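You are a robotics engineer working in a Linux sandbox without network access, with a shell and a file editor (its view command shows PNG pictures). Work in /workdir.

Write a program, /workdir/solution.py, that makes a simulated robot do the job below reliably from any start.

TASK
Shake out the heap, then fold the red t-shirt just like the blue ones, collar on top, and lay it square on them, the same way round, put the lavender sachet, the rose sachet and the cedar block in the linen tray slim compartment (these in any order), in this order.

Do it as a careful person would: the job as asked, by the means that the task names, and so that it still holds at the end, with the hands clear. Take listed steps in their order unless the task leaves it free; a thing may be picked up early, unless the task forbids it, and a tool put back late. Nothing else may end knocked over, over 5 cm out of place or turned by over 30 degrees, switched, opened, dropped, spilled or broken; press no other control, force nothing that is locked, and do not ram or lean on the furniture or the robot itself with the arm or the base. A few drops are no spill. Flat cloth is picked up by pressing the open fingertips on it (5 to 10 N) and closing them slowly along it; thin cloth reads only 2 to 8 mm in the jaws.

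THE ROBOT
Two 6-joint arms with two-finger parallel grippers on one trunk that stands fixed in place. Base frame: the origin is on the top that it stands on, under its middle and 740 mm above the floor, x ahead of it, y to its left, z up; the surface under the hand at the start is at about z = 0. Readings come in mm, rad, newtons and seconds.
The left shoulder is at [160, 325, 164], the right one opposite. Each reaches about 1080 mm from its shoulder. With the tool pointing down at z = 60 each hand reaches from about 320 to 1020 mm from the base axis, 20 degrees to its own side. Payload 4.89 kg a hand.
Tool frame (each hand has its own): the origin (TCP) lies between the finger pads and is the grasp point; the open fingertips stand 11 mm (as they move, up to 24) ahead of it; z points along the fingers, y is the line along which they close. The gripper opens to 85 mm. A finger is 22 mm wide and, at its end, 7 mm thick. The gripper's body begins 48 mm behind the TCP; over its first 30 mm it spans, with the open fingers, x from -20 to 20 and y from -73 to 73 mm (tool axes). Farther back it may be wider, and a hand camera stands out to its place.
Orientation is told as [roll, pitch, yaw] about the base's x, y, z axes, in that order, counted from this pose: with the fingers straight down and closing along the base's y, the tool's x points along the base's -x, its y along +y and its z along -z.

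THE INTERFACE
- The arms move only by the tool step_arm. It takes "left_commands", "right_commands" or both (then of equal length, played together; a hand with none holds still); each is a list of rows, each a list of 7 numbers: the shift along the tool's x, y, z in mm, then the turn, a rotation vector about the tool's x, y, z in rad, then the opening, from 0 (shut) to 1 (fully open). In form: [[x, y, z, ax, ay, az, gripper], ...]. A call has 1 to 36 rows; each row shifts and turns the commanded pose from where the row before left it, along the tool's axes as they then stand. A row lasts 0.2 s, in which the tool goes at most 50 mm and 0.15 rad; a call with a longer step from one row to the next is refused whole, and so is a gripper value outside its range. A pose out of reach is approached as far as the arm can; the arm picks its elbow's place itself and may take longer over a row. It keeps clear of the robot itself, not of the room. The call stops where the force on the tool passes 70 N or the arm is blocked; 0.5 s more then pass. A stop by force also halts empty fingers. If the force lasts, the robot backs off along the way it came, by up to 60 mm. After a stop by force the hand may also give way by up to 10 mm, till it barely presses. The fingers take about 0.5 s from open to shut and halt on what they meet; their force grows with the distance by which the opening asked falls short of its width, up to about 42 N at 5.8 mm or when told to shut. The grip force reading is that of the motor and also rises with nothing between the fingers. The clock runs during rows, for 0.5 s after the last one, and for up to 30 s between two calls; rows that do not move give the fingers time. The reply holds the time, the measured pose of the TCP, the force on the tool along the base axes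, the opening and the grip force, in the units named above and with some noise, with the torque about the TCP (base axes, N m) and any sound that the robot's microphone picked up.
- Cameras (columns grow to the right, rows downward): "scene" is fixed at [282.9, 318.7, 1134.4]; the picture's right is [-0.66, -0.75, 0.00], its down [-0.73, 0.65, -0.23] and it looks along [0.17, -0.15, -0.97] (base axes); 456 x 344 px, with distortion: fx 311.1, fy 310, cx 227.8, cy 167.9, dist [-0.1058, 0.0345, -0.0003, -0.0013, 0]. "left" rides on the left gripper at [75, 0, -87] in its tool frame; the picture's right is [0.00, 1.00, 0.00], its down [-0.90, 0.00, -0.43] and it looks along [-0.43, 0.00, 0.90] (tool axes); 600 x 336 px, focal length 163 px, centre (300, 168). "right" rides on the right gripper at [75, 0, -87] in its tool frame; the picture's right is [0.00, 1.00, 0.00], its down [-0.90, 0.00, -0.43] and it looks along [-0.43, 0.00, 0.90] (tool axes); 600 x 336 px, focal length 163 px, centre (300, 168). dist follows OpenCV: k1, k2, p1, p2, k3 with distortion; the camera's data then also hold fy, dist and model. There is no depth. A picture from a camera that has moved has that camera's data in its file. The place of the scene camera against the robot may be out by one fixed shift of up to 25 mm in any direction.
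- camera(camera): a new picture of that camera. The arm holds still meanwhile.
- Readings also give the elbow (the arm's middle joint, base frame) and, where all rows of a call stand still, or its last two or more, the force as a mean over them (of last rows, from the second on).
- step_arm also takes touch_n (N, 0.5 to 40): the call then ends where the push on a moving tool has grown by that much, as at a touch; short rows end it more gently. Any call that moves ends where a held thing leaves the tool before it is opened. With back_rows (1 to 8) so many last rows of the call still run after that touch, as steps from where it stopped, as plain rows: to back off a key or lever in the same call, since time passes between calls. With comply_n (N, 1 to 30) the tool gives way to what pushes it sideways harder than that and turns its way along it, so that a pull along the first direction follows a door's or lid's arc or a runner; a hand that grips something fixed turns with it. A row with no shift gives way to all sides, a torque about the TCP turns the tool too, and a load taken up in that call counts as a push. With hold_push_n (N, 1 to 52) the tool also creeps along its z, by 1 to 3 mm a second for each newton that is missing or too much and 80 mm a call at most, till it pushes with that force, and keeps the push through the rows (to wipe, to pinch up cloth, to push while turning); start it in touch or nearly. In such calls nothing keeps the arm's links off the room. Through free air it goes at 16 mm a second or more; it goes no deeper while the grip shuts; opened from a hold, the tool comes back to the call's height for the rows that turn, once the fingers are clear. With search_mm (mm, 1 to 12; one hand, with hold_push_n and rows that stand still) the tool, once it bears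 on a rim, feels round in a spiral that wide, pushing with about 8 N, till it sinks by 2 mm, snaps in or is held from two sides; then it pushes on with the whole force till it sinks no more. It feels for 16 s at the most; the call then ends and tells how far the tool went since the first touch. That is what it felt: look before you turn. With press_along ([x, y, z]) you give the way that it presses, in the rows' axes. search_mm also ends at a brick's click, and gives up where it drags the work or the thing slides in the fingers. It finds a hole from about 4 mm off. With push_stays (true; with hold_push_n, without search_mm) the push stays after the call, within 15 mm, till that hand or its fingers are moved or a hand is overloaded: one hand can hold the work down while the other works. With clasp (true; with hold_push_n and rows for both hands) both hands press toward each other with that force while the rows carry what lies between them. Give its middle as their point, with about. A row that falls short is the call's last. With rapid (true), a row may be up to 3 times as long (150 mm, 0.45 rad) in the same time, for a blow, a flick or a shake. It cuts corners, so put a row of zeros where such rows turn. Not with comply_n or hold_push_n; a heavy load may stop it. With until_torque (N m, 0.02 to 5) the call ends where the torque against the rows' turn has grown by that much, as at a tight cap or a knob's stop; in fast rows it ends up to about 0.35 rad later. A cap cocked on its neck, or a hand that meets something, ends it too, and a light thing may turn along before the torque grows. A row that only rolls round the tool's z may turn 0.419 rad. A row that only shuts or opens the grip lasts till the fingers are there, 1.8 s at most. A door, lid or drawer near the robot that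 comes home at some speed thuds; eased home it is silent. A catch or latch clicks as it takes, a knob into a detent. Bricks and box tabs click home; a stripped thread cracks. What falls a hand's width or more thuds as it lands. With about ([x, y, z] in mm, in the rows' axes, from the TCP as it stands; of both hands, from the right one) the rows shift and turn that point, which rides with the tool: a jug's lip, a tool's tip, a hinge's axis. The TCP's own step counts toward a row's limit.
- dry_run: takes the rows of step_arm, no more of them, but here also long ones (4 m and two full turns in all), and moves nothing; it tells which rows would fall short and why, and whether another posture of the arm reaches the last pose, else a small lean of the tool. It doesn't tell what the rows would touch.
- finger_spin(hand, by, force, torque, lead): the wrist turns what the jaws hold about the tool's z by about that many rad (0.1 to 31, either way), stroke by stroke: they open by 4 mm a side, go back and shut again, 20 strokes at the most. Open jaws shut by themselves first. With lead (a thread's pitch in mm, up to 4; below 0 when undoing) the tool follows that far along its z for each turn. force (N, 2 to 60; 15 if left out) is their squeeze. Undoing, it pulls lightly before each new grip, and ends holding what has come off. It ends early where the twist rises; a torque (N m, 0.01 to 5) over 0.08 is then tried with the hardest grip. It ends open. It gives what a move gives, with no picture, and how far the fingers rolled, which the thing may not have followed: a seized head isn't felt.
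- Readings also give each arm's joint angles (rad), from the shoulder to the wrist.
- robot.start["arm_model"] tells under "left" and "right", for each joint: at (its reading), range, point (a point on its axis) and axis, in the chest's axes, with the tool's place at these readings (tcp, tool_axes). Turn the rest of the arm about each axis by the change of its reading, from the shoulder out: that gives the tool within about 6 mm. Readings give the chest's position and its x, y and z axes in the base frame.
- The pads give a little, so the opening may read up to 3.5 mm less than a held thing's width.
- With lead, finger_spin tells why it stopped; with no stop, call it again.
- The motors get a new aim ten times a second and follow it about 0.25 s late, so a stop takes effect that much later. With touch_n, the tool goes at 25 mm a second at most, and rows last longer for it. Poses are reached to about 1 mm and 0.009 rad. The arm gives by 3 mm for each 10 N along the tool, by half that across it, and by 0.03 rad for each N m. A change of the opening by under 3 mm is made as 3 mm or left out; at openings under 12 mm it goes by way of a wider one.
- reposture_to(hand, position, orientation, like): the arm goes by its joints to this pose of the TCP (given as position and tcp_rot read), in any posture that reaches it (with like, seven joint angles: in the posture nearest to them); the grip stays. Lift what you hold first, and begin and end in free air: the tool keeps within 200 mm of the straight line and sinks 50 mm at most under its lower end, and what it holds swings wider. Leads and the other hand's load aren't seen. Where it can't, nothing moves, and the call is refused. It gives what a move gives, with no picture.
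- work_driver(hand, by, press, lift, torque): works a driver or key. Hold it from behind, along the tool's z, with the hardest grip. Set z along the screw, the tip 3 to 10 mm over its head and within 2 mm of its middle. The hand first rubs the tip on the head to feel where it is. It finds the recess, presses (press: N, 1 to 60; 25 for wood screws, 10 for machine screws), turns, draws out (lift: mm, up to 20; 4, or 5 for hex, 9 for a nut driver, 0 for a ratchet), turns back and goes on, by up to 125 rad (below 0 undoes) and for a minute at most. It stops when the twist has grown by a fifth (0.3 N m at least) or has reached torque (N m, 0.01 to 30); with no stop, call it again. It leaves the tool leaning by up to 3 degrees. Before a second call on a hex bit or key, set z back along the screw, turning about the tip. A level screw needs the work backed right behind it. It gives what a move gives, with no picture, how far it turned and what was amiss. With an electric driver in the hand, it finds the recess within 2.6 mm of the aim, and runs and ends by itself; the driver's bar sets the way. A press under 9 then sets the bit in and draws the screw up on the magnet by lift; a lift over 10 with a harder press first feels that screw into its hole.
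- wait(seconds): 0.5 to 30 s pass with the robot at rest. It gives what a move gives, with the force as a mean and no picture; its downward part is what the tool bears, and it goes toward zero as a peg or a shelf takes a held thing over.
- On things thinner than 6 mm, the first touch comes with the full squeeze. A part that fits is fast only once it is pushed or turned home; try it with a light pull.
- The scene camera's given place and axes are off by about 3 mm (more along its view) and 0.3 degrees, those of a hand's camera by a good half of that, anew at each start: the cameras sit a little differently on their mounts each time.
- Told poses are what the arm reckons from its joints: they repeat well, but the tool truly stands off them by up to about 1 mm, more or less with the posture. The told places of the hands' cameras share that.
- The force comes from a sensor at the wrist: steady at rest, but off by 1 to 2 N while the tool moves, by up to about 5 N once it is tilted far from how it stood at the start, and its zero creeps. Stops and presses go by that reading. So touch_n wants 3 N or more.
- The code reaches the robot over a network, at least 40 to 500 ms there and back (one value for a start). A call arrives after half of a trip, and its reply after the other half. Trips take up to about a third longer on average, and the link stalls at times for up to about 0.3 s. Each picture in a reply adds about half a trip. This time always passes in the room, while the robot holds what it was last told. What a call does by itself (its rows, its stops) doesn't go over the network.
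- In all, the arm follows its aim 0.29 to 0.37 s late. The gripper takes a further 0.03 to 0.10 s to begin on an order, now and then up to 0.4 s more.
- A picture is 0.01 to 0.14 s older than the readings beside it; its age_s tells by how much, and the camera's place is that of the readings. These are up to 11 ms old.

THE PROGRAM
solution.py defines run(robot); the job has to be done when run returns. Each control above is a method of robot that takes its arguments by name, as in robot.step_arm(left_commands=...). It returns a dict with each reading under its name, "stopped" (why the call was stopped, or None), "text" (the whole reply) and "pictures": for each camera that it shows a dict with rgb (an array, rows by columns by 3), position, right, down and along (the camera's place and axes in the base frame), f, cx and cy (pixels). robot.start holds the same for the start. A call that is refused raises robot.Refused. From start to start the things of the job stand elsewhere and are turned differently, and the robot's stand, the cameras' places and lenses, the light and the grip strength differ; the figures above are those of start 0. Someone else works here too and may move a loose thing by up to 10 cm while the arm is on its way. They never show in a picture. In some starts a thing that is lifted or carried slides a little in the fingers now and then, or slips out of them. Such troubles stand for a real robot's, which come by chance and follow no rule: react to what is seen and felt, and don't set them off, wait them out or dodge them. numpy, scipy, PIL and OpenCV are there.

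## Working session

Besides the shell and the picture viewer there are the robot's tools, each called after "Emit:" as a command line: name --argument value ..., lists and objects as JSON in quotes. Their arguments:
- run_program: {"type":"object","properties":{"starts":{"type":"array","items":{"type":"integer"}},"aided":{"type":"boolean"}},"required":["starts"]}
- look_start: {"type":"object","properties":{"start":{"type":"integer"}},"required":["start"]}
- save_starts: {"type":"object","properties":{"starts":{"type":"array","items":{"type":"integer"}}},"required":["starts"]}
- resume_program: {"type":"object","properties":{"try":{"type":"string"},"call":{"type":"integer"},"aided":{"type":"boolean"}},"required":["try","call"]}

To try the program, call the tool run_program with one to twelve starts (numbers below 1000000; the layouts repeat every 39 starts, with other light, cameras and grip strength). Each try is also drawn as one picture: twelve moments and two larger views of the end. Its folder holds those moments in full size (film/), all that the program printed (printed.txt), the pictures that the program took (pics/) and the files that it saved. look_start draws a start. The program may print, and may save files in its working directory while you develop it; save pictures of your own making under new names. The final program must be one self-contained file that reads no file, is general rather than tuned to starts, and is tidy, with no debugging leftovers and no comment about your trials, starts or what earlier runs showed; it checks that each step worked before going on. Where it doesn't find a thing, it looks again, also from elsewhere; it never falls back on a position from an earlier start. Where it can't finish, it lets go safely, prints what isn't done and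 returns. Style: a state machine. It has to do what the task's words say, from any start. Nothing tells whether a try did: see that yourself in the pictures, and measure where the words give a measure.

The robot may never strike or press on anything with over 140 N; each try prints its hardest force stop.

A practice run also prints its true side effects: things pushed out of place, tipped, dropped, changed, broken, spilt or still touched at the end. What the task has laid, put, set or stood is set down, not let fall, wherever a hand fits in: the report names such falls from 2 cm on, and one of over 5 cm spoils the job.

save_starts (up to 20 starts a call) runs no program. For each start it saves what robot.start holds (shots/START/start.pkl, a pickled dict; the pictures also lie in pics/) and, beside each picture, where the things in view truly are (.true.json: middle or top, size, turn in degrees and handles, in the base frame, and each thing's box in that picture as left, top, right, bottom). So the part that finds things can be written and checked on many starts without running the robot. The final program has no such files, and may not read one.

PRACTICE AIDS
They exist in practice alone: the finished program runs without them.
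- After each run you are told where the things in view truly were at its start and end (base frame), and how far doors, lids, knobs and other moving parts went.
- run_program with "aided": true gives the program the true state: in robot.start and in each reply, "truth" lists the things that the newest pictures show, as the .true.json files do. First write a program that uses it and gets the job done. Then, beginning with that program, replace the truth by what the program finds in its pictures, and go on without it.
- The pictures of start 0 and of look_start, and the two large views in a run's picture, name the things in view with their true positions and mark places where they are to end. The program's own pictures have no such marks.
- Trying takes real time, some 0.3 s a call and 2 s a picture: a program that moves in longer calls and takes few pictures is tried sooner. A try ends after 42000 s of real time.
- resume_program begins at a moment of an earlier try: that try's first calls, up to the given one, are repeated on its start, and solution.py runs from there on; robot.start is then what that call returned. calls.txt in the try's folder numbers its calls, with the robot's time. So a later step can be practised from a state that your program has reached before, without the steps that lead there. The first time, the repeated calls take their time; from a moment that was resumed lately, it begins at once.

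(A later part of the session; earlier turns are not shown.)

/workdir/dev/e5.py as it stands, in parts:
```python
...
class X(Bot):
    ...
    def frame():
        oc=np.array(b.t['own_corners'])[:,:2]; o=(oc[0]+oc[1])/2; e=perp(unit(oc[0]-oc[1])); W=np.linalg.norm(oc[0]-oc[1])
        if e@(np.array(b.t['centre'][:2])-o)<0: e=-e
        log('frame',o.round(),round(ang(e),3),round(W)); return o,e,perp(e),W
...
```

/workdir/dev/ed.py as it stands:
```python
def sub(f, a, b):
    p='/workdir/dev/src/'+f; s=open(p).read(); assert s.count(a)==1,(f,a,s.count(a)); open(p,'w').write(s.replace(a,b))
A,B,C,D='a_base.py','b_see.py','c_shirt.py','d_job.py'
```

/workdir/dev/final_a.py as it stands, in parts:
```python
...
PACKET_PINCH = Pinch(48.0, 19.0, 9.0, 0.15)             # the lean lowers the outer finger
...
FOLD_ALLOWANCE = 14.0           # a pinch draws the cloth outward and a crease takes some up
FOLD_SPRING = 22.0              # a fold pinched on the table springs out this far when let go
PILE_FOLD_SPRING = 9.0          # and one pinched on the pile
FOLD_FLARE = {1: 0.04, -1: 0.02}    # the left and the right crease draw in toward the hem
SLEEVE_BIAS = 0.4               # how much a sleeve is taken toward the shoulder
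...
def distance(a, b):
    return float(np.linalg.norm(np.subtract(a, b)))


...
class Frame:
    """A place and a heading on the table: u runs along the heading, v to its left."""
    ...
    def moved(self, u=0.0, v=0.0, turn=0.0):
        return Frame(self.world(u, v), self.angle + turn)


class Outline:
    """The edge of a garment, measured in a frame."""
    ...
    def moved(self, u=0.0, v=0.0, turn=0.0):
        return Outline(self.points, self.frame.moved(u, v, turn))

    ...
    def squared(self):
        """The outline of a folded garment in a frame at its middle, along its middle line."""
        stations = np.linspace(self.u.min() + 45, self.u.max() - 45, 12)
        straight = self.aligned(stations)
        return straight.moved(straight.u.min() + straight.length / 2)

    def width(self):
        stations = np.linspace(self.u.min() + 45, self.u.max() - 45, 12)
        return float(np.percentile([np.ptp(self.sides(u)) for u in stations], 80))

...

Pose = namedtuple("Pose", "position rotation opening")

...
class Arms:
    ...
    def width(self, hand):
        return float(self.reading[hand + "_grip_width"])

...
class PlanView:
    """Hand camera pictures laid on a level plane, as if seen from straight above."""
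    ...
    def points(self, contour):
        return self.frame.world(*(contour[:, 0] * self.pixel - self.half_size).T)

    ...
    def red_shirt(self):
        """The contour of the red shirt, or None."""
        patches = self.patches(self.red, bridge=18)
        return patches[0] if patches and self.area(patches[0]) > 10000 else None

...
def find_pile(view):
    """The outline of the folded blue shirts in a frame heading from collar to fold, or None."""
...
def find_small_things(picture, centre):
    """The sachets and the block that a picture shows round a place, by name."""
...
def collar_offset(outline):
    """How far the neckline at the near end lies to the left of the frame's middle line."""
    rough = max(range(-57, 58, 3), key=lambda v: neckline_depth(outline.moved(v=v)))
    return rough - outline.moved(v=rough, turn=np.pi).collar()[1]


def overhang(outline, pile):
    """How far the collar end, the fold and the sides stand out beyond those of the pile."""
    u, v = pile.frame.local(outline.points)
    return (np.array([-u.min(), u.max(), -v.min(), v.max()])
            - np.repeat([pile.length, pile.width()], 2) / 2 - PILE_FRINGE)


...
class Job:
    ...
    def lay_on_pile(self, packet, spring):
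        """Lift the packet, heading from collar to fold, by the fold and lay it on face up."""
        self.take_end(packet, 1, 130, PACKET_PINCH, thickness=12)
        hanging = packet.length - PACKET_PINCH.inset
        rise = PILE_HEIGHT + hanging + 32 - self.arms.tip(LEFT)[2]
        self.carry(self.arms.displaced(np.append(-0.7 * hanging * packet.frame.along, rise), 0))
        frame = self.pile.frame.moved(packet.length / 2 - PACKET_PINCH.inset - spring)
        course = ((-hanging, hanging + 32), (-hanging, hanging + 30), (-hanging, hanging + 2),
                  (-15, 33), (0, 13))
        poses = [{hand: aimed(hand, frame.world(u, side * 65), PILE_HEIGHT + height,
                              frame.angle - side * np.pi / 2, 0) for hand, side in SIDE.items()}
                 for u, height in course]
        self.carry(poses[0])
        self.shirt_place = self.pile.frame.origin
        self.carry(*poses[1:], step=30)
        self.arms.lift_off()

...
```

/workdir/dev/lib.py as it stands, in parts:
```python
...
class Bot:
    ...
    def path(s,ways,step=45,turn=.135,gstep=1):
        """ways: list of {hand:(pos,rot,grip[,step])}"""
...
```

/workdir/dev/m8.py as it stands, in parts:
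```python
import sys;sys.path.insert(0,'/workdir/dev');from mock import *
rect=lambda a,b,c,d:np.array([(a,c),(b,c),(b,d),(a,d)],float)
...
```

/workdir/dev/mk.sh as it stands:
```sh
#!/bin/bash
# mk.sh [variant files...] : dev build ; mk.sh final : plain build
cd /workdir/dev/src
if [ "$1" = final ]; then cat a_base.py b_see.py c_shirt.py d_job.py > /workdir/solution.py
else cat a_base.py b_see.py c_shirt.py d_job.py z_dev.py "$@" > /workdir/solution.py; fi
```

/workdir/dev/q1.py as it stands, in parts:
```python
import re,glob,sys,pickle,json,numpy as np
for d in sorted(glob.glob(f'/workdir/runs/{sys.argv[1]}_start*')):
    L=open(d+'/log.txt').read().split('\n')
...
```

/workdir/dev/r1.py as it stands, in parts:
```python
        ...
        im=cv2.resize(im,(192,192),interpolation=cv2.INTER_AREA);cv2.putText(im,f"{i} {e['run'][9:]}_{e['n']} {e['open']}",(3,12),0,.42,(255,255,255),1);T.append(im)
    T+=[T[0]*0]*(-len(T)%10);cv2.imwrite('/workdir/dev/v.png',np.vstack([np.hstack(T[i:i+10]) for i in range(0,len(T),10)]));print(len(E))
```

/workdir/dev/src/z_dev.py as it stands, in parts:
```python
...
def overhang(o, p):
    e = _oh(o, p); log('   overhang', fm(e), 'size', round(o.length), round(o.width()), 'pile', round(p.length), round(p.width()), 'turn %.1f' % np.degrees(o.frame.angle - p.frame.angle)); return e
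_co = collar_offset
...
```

View /workdir/runs/019_start210/film.png

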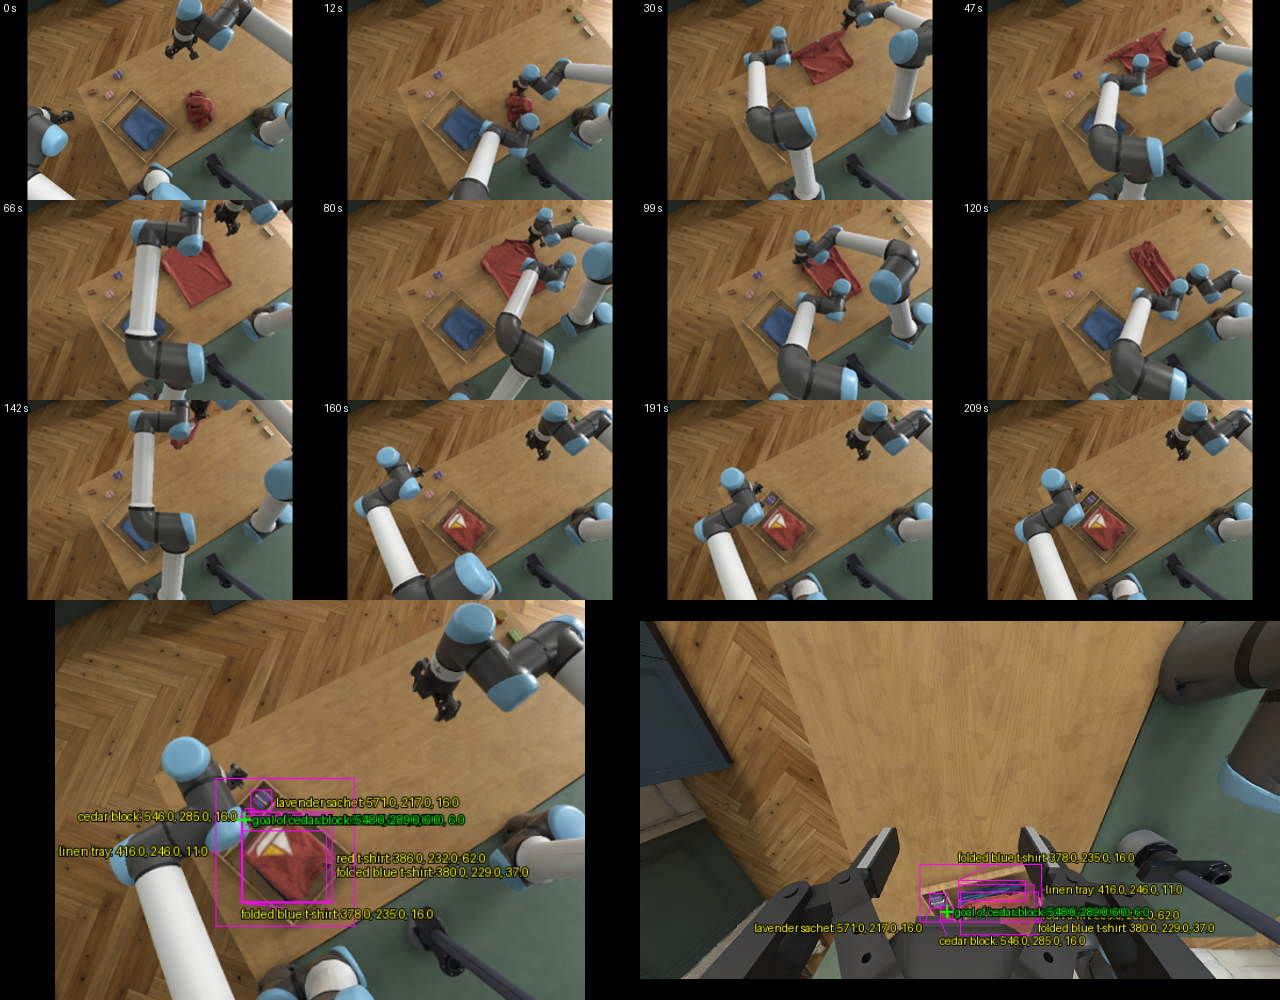

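```bash
cd /workdir; cat runs/019_start210/pics/097_left.json; echo; cat > dev/judge.py <<'E'
"""judge.py RUN [starts]: overhead views of the pile before and after, with measures."""
import sys,glob,json,os,cv2,numpy as np
sys.path.insert(0,'/workdir/dev'); import final_a as S
def load(f):
    j=json.load(open(f[:-4]+'.json')); p={k:(np.array(v,float) if isinstance(v,list) else v) for k,v in j.items()}
    p['rgb']=cv2.imread(f)[...,::-1].copy(); return p
def img(v): return v.rgb.clip(0,255).astype('u1').transpose(1,0,2)[::-1,::-1,::-1].copy()
tiles=[]
for d in sorted(glob.glob(f'/workdir/runs/{sys.argv[1]}_start*')):
    s=d.split('start')[-1]
    if len(sys.argv)>2 and s not in sys.argv[2].split(','): continue
    P=[(f,load(f)) for f in sorted(glob.glob(d+'/pics/*_left.png'))]
    pile=None; last=None
    for f,p in P:
        z=p['position'][2]
        if pile is None or 380<z<400:
            q=S.find_pile(S.PlanView([p],S.Frame(p['position'][:2]),(400,400),38,1.5))
            if q and (pile is None or 380<z<400): pile=q; pf=f
        if pile is not None and 400<z<415 and S.distance(p['position'][:2],pile.frame.origin)<140: last=(f,p)
    if last is None: print(s,'no picture of the finished pile'); continue
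    f,p=last; v=S.PlanView([p],pile.frame,(300,260),60); c=v.red_shirt()
    o=S.Outline(v.points(c),S.Frame(v.points(c).mean(0),pile.frame.angle)).squared()
    e=S.overhang(o,pile)
    print(s,os.path.basename(pf)[:3],os.path.basename(f)[:3],'pile',pile.frame.origin.round(),'%.0f'%(np.degrees(pile.frame.angle)+90),'%.0fx%.0f'%(pile.length,pile.width()),'| red %.0fx%.0f'%(o.length,o.width()),'turn %.1f'%np.degrees(o.frame.angle-pile.frame.angle),'beyond collar/fold/right/left',e.round(),'collar off %.0f'%S.collar_offset(S.Outline(o.points,pile.frame)))
    im=img(S.PlanView([p],pile.frame,(160,160),58,0.8)); k=1/0.8; L,W=pile.length/2,pile.width()/2
    cv2.rectangle(im,(int(200-(W+3)*k),int(200-(L+3)*k)),(int(200+(W+3)*k),int(200+(L+9)*k)),(0,255,0),1); cv2.putText(im,s,(4,16),0,.6,(255,255,255),2); tiles.append(im)
tiles+=[tiles[0]*0]*(-len(tiles)%4)
cv2.imwrite('/workdir/dev/v.png',np.vstack([np.hstack(tiles[i:i+4]) for i in range(0,len(tiles),4)]))
E
python3 dev/judge.py 019; cat runs/019_start*/printed.txt
```

```text
{"position": [369.2, 263.7, 407.6], "right": [0.9414, 0.3373, 0.0037], "down": [0.3033, -0.8512, 0.4284], "along": [0.1477, -0.4022, -0.9036], "f": 163.0, "cx": 300.0, "cy": 168.0, "age_s": 0.137}
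210 080 097 pile [381. 231.] 109 220x185 | red 220x184 turn 0.5 beyond collar/fold/right/left [-3. -9.  1. -7.] collar off 0
211 083 099 pile [480. 293.] 440 218x182 | red 231x186 turn 0.9 beyond collar/fold/right/left [-4.  6.  8. -6.] collar off -9
212 080 096 pile [375. 243.] 444 220x183 | red 228x187 turn 4.5 beyond collar/fold/right/left [ 3. -5. 13. -9.] collar off -16
213 079 095 pile [502. 250.] 433 220x183 | red 222x189 turn 3.6 beyond collar/fold/right/left [-5. -3.  8. -6.] collar off 0
214 081 098 pile [468. 302.] 97 220x186 | red 219x190 turn 1.7 beyond collar/fold/right/left [-5. -7.  4. -4.] collar off -9
215 079 096 pile [661. 261.] 451 216x182 | red 226x186 turn 0.1 beyond collar/fold/right/left [-1. -1.  4. -2.] collar off 2
216 080 096 pile [428. 263.] 444 218x187 | red 231x192 turn -2.8 beyond collar/fold/right/left [-6.  0.  6. -2.] collar off 6
217 082 098 pile [402. 253.] 438 219x183 | red 219x188 turn 2.4 beyond collar/fold/right/left [-10.  -0.   5.  -5.] collar off -8
218 081 098 pile [572. 348.] 106 220x184 | red 218x200 turn -1.0 beyond collar/fold/right/left [-9. -7.  5.  7.] collar off 0
219 078 094 pile [551. 363.] 104 215x182 | red 220x192 turn 1.6 beyond collar/fold/right/left [-9. -1.  6. -2.] collar off 4
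220 078 095 pile [447. 215.] 447 217x184 | red 220x189 turn -0.1 beyond collar/fold/right/left [-3. -5. 13. -7.] collar off -12
221 081 098 pile [459. 309.] 445 218x182 | red 215x188 turn -2.1 beyond collar/fold/right/left [ -4. -14.  -0.   4.] collar off -1
Setback (put the sachets and the block in the slim compartment): the rose sachet is not where it was.
Setback (put the sachets and the block in the slim compartment): the fingers missed the rose sachet.
```

View /workdir/dev/v.png

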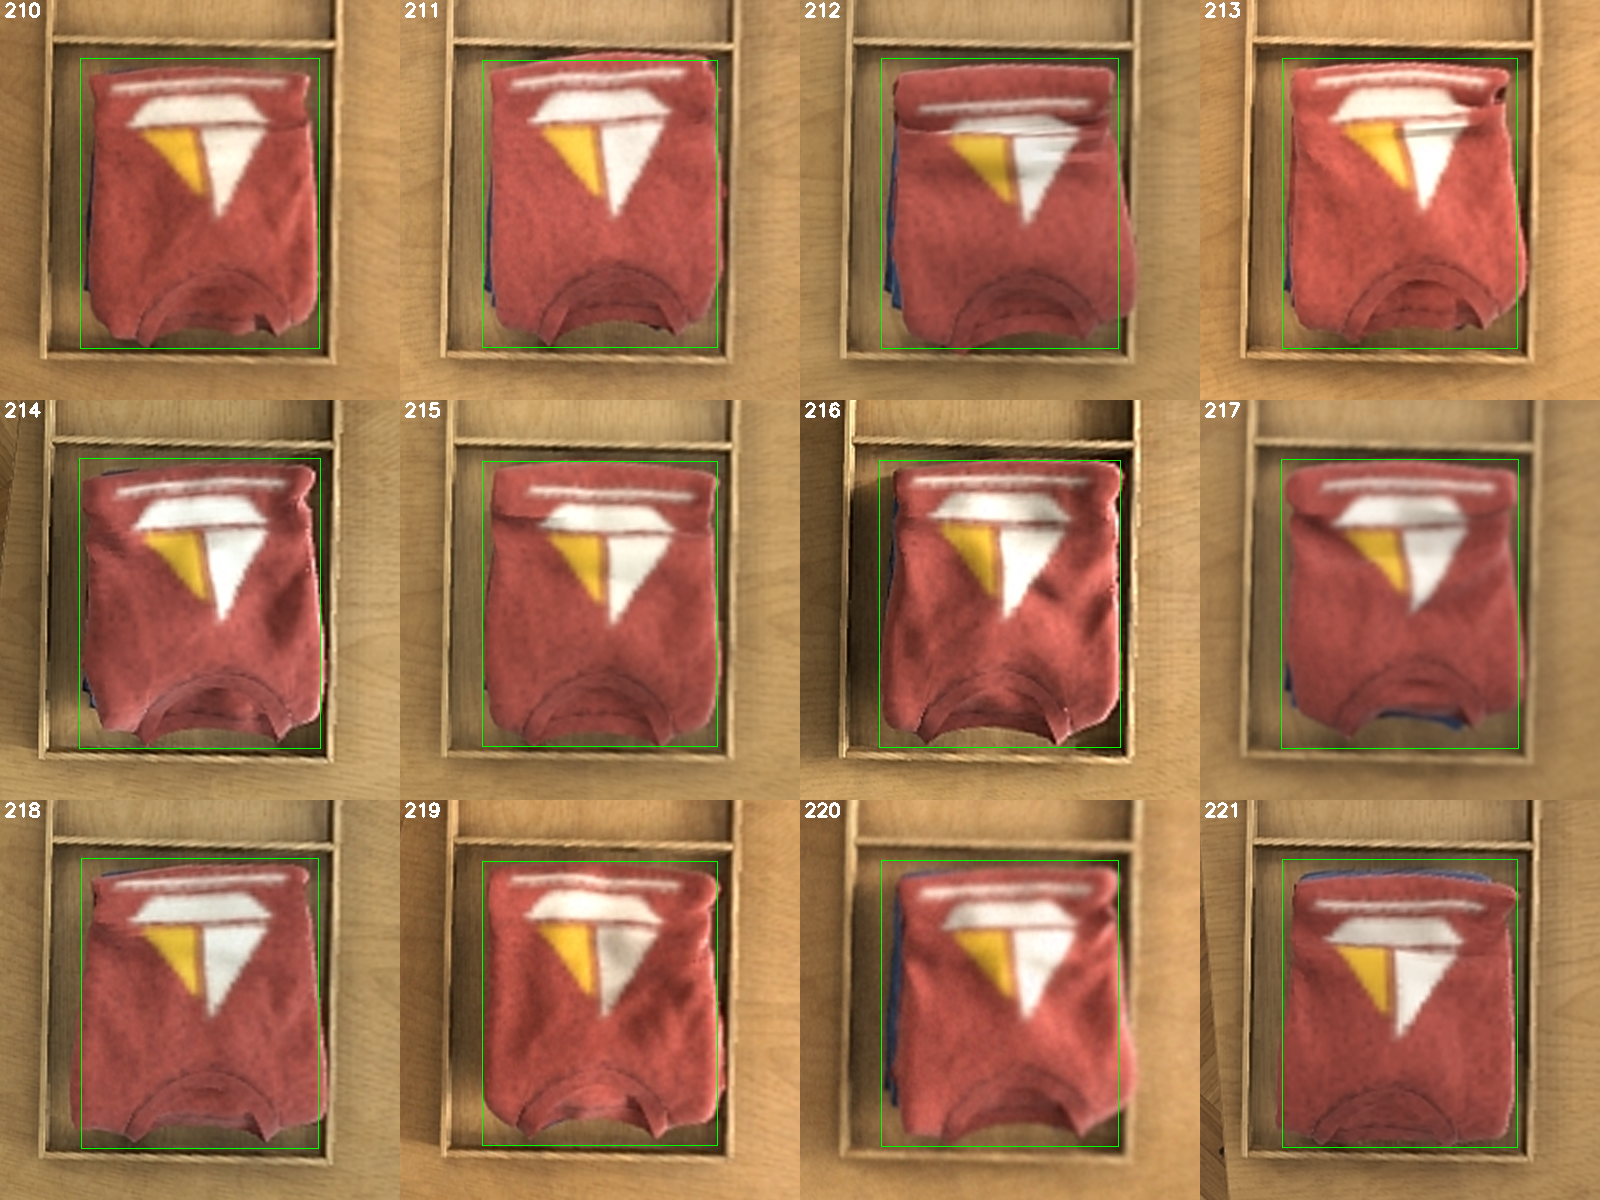

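```bash
cd /workdir; for d in runs/01[458]_start*; do l=$(grep -m1 overhang $d/log.txt); [ -n "$l" ] && echo "${d#runs/} $l"; done; cat > dev/sm.py <<'E'
import sys,glob,os,numpy as np,cv2
sys.path.insert(0,'/workdir/dev'); import final_a as S, json
def load(f):
    j=json.load(open(f[:-4]+'.json')); p={k:(np.array(v,float) if isinstance(v,list) else v) for k,v in j.items()}
    p['rgb']=cv2.imread(f)[...,::-1].copy(); return p
rows=[]
for a in sys.argv[2].split(','):
    s,first,x,y=a.split(':'); row=[]
    for f in [f for f in sorted(glob.glob(f'/workdir/runs/{sys.argv[1]}_start{s}/pics/*_left.png')) if int(os.path.basename(f)[:3])>int(first)][:10]:
        p=load(f); c=(float(x),float(y)); T=S.find_small_things(p,np.array(c))
        print(s,os.path.basename(f)[:3],p['position'].round(),{k[:4]:t.frame.origin.round().tolist() for k,t in T.items()})
        v=S.PlanView([p],S.Frame(c),(200,200),10,1.25); im=(v.rgb*v.seen[...,None]).clip(0,255).astype('u1').transpose(1,0,2)[::-1,::-1,::-1].copy(); cv2.putText(im,s+' '+os.path.basename(f)[:3],(4,14),0,.5,(255,255,255),1); row.append(im)
    row+=[row[0]*0]*(10-len(row)); rows+=[np.hstack(row[:5]),np.hstack(row[5:])]
cv2.imwrite('/workdir/dev/v.png',np.vstack(rows))
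E
python3 dev/sm.py 019 212:96:660:250,218:98:850:420
```

```text
014_start102    overhang [1,-5,6,10] size 225 200 pile 215 183 turn 0.7
014_start103    overhang [-16,6,3,9] size 220 196 pile 219 185 turn -2.8
014_start104    overhang [-9,-1,6,-8] size 217 179 pile 216 182 turn 5.7
014_start105    overhang [2,6,6,8] size 237 202 pile 218 182 turn 1.4
014_start106    overhang [-26,12,-4,-4] size 216 178 pile 217 182 turn 0.2
014_start107    overhang [-1,-3,5,5] size 229 194 pile 219 183 turn 0.8
014_start108    overhang [-2,-2,9,7] size 225 202 pile 219 183 turn 0.6
014_start109    overhang [-10,-6,1,-5] size 213 186 pile 218 184 turn 1.2
014_start110    overhang [2,-6,8,-6] size 224 187 pile 219 183 turn 2.9
014_start111    overhang [4,-8,-5,11] size 228 196 pile 218 187 turn -4.9
014_start114    overhang [-3,-5,1,9] size 226 196 pile 219 183 turn -3.0
014_start129    overhang [-3,-3,5,9] size 221 200 pile 216 183 turn -2.1
015_start112    overhang [2,-2,6,4] size 226 192 pile 213 179 turn -0.1
015_start113    overhang [-3,-1,11,-7] size 227 188 pile 220 185 turn 1.4
015_start115    overhang [-11,3,15,1] size 221 196 pile 220 185 turn 2.6
015_start116    overhang [-10,2,-1,3] size 221 188 pile 218 183 turn -1.2
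015_start117    overhang [-16,4,-2,-2] size 219 182 pile 218 186 turn 0.6
015_start118    overhang [-27,19,-3,-1] size 217 182 pile 216 184 turn -1.7
015_start122    overhang [-8,4,7,-3] size 227 192 pile 218 184 turn -0.7
015_start123    overhang [-4,2,5,-5] size 229 192 pile 218 187 turn -1.0
018_start159    overhang [1,-5,4,-10] size 222 180 pile 216 182 turn 1.8
018_start169    overhang [3,19,9,21] size 257 201 pile 216 185 turn -9.2
212 098 [472. 233. 338.] {'lave': [675.0, 189.0], 'rose': [781.0, 260.0], 'ceda': [651.0, 305.0]}
212 101 [659. 115. 168.] {'lave': [676.0, 191.0]}
212 111 [478. 232. 338.] {'lave': [546.0, 147.0], 'rose': [781.0, 260.0], 'ceda': [651.0, 305.0]}
212 113 [575. 304. 166.] {'ceda': [653.0, 305.0]}
212 123 [479. 232. 338.] {'lave': [546.0, 147.0], 'rose': [781.0, 260.0], 'ceda': [556.0, 221.0]}
212 126 [715. 223. 166.] {}
212 130 [478. 234. 339.] {'lave': [546.0, 147.0], 'ceda': [555.0, 220.0]}
212 132 [607. 216. 328.] {'lave': [542.0, 148.0], 'rose': [760.0, 309.0], 'ceda': [550.0, 222.0]}
212 134 [694. 274. 168.] {'rose': [761.0, 310.0]}
212 144 [477. 231. 338.] {'lave': [546.0, 147.0], 'rose': [563.0, 292.0], 'ceda': [556.0, 221.0]}
218 101 [665. 375. 337.] {'rose': [913.0, 436.0], 'ceda': [895.0, 528.0]}
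218 103 [792. 409. 327.] {'lave': [955.0, 271.0], 'rose': [913.0, 436.0], 'ceda': [894.0, 529.0]}
218 105 [844. 405. 167.] {'lave': [956.0, 269.0], 'rose': [914.0, 436.0]}
218 113 [668. 376. 338.] {'rose': [859.0, 433.0], 'ceda': [894.0, 528.0]}
218 115 [793. 410. 327.] {'lave': [955.0, 270.0], 'rose': [859.0, 433.0], 'ceda': [894.0, 529.0]}
218 118 [790. 402. 167.] {'rose': [860.0, 434.0]}
218 128 [666. 376. 337.] {'rose': [722.0, 466.0], 'ceda': [895.0, 529.0]}
218 130 [794. 407. 327.] {'lave': [956.0, 270.0], 'rose': [719.0, 465.0], 'ceda': [894.0, 529.0]}
218 132 [836. 575. 168.] {'ceda': [896.0, 528.0]}
218 142 [666. 375. 337.] {'rose': [723.0, 466.0], 'ceda': [741.0, 394.0]}
```

View /workdir/dev/v.png

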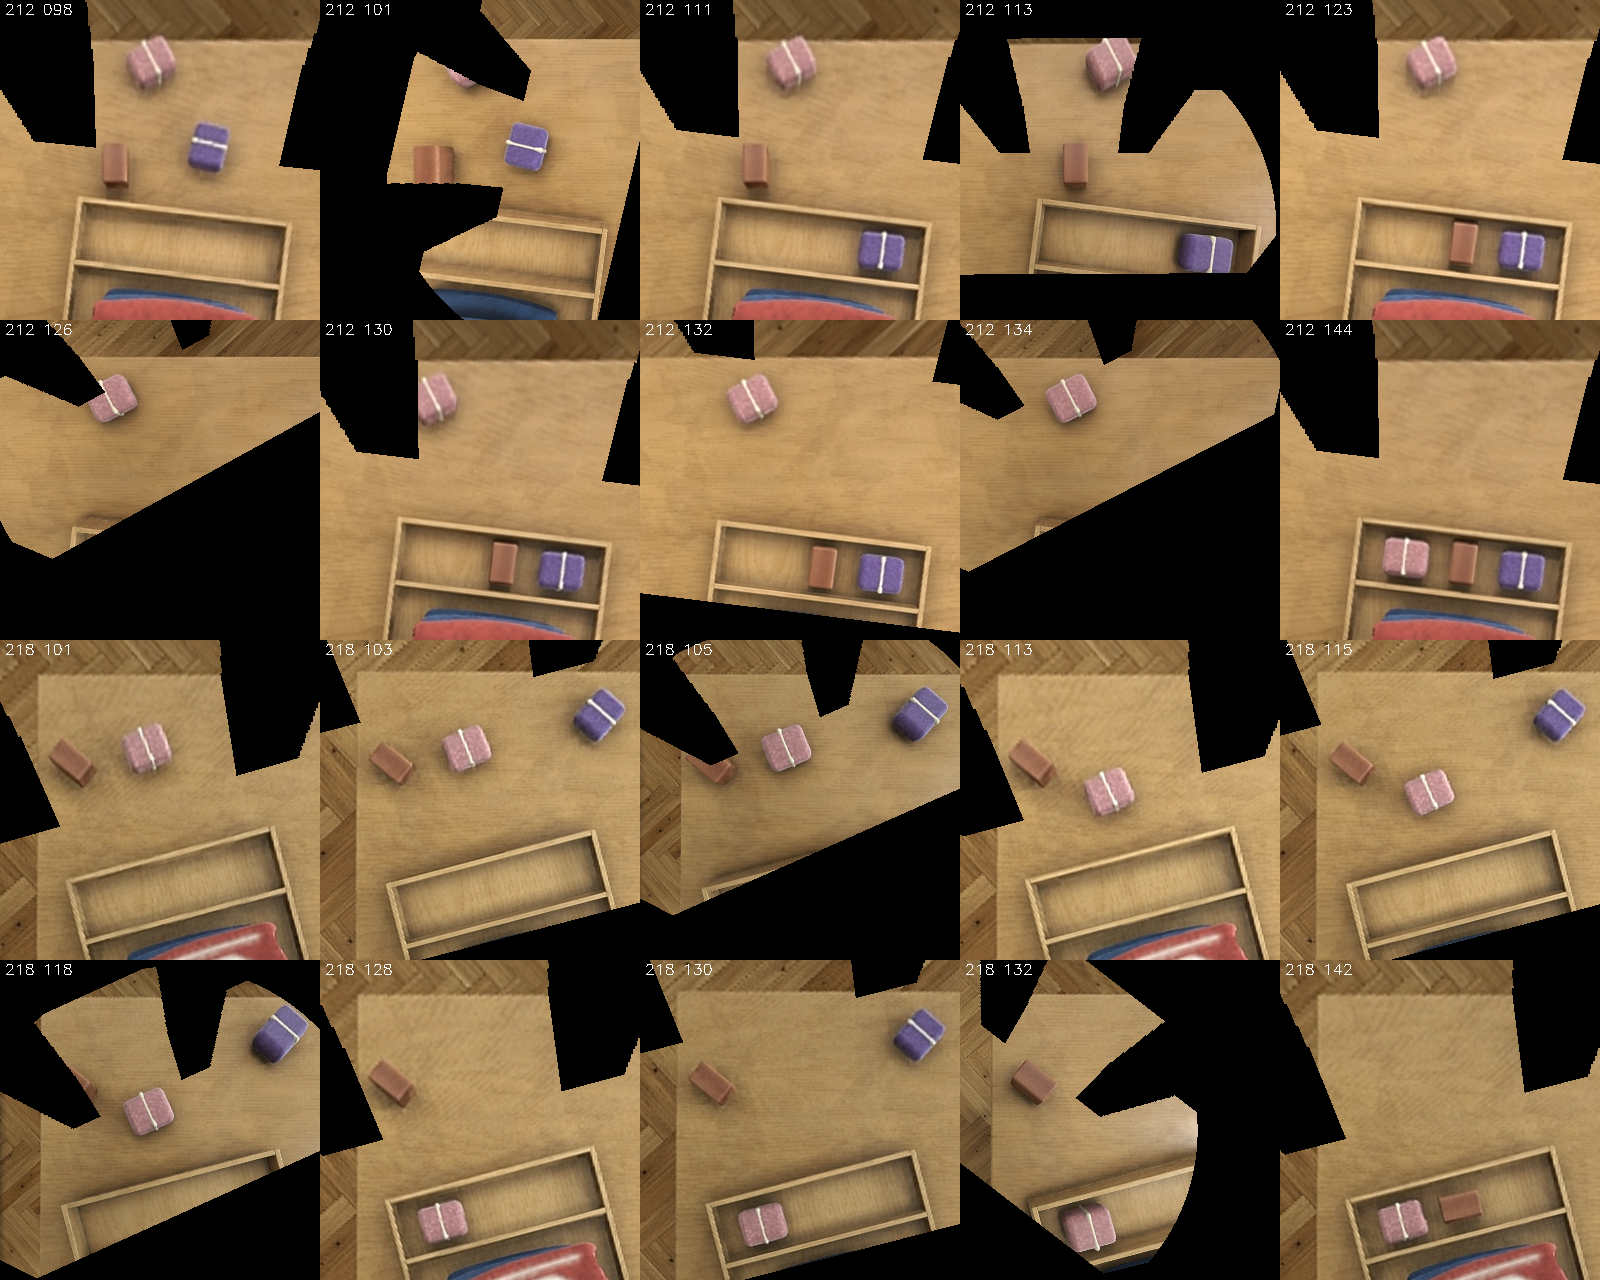

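```bash
cd /workdir/dev; python3 - <<'E'
from ed import *
sub(A,'''FOLD_SPRING = 22.0              # a fold pinched on the table springs out this far when let go
PILE_FOLD_SPRING = 9.0          # and one pinched on the pile
''','''FOLD_SPRING = (22.0, -3.5)      # how a fold pinched on the table springs out and aside when let go
PILE_FOLD_SPRING = (9.0, 0.0)   # and one pinched on the pile
''')
sub(D,'''self.pile.frame.moved(packet.length / 2 - PACKET_PINCH.inset - spring)''','''self.pile.frame.moved(*np.subtract((packet.length / 2 - PACKET_PINCH.inset, 0), spring))''')
sub(D,'''        frame = self.pile.frame.moved(*np.subtract((packet.length / 2 - PACKET_PINCH.inset, 0), spring))
''','''        out, aside = spring
        frame = self.pile.frame.moved(packet.length / 2 - PACKET_PINCH.inset - out, -aside)
''')
E
./mk.sh x_none.py; cd /workdir; timeout 300 python3 dev/m6.py 0 2>&1 | cut -c1-170 | tail -14; dev/mk.sh final; awk 'length>100{print FNR": "length}' solution.py; diff dev/final_a.py solution.py; cp solution.py dev/final_b.py
```

```text
Setback (square the shirt with the pile): the fold is not neat.
Setback (square the shirt with the pile): the fold is not neat.
Not done: lay the red shirt square on the blue ones.
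Not done: put the lavender sachet in the slim compartment.
Not done: put the rose sachet in the slim compartment.
Not done: put the cedar block in the slim compartment.
0 408 17 right [567. 311. 181.] 128 lowest [760.  70.  32.] ['!! setback the fold is not neat', '!! setback the fold is not neat']
56,57c56,57
< FOLD_SPRING = 22.0              # a fold pinched on the table springs out this far when let go
< PILE_FOLD_SPRING = 9.0          # and one pinched on the pile
---
> FOLD_SPRING = (22.0, -3.5)      # how a fold pinched on the table springs out and aside when let go
> PILE_FOLD_SPRING = (9.0, 0.0)   # and one pinched on the pile
928c928,929
<         frame = self.pile.frame.moved(packet.length / 2 - PACKET_PINCH.inset - spring)
---
>         out, aside = spring
>         frame = self.pile.frame.moved(packet.length / 2 - PACKET_PINCH.inset - out, -aside)
```

```bash
cd /workdir; cat dev/m6.py | cut -c1-260; echo ---; cat dev/final_a.py dev/src/z_dev.py > solution.py; timeout 300 python3 dev/m6.py 0 2>&1 | cut -c1-170 | head -3; grep -rh -E 'overhang|collar offset' /tmp/*start0*/log.txt dev/*start0*/log.txt 2>/dev/null | head -4; grep -n 'chdir\|log' dev/mock.py | cut -c1-200; dev/mk.sh final; cmp solution.py dev/final_b.py && echo restored
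```

```text
import sys;sys.path.insert(0,'/workdir/dev');from mock import *
half=np.array([(0,160),(260,160),(250,200),(330,205),(375,150),(398,90),(418,50),(403,0)],float);flat=np.vstack([half,half[::-1]*[1,-1]])
rect=lambda a,b,c,d:np.array([(a,c),(b,c),(b,d),(a,d)],float)
RED=(170,70,70)
for st in map(int,sys.argv[1:]):
    G=load(st);F=G['Frame'];CUR=G['CUR']
    def scene(m):
        m.relay=open('log.txt').read().count('== square_up')<2
        T=m.T;t=T[0];k=CUR[0];pile=[q for q in T if q['name']=='folded blue t-shirt' and q['centre'][2]>30]
        P=F(pile[0]['centre'],np.radians(pile[0]['yaw']-90)) if pile else F((424,268),-.1)
        out=[(P.world(*np.array([(-110,-91),(-110,-45),(-99,-20),(-99,20),(-110,45),(-110,91),(110,91),(110,-91)]).T),38,(60,90,150))]
        yc=min(-140,P.world(np.array([-150,215]),-130)[:,1].min()-280);o=np.array([345,yc])
        oc=np.array(t['own_corners'])[2:,:2];Hh=F(oc.mean(0),G['bearing'](oc[1]-oc[0]))
        if k in('survey','shake_out'): p=Hh.world(*np.array([(-122,0),(-80,-70),(50,-85),(122,0),(90,50),(-70,60)]).T)
        elif k=='spread': p=rect(175,430,-156,156)+o
        elif k=='fold_right': p=flat+o
        elif k=='fold_left': p=np.vstack([half,[(418,-50),(398,-91),(0,-91)]])+o
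        elif k=='fold_hem': p=np.array([(0,91),(398,91),(418,50),(403,0),(418,-50),(398,-91),(0,-91)])+o
        elif k=='stack': p=rect(195,407,-91,91)+o
        else: return out+[(P.world(*rect(-111+25*(m.relay),111+25*(m.relay),-91,91).T),60,RED)],T
        return out+[(p,5,RED)],T
    m=Mock(st,scene);G['Job'].stow=lambda s:G['Step'].DONE;G['run'](m)
    Po=G['Pose'];sp=lambda q:G['reach_to_spare'](q[0],Po(q[1],q[2],0))
    w=min(m.trace,key=sp);lo=min(m.trace,key=lambda q:q[1][2]);txt=open('log.txt').read()
    print(st,round(m.t),round(sp(w)),w[0],w[1].round(),round(w[3]),'lowest',lo[1].round(),[l for l in txt.split('\n') if '!!' in l or 'None' in l])
---
Setback (square the shirt with the pile): the fold is not neat.
Setback (square the shirt with the pile): the fold is not neat.
Not done: lay the red shirt square on the blue ones.
   overhang [-33,23,-1,-3] size 225 184 pile 224 183 turn -1.1
   overhang [-9,-1,-1,-3] size 226 184 pile 224 183 turn -1.1
   collar offset 29
   overhang [-8,-2,-3,-3] size 225 184 pile 223 183 turn 0.6
34:    d=f'/tmp/mock_start{start}'; os.makedirs(d,exist_ok=True); os.chdir(d); G={}; exec(open('/workdir/solution.py').read(),G); return G
restored
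```

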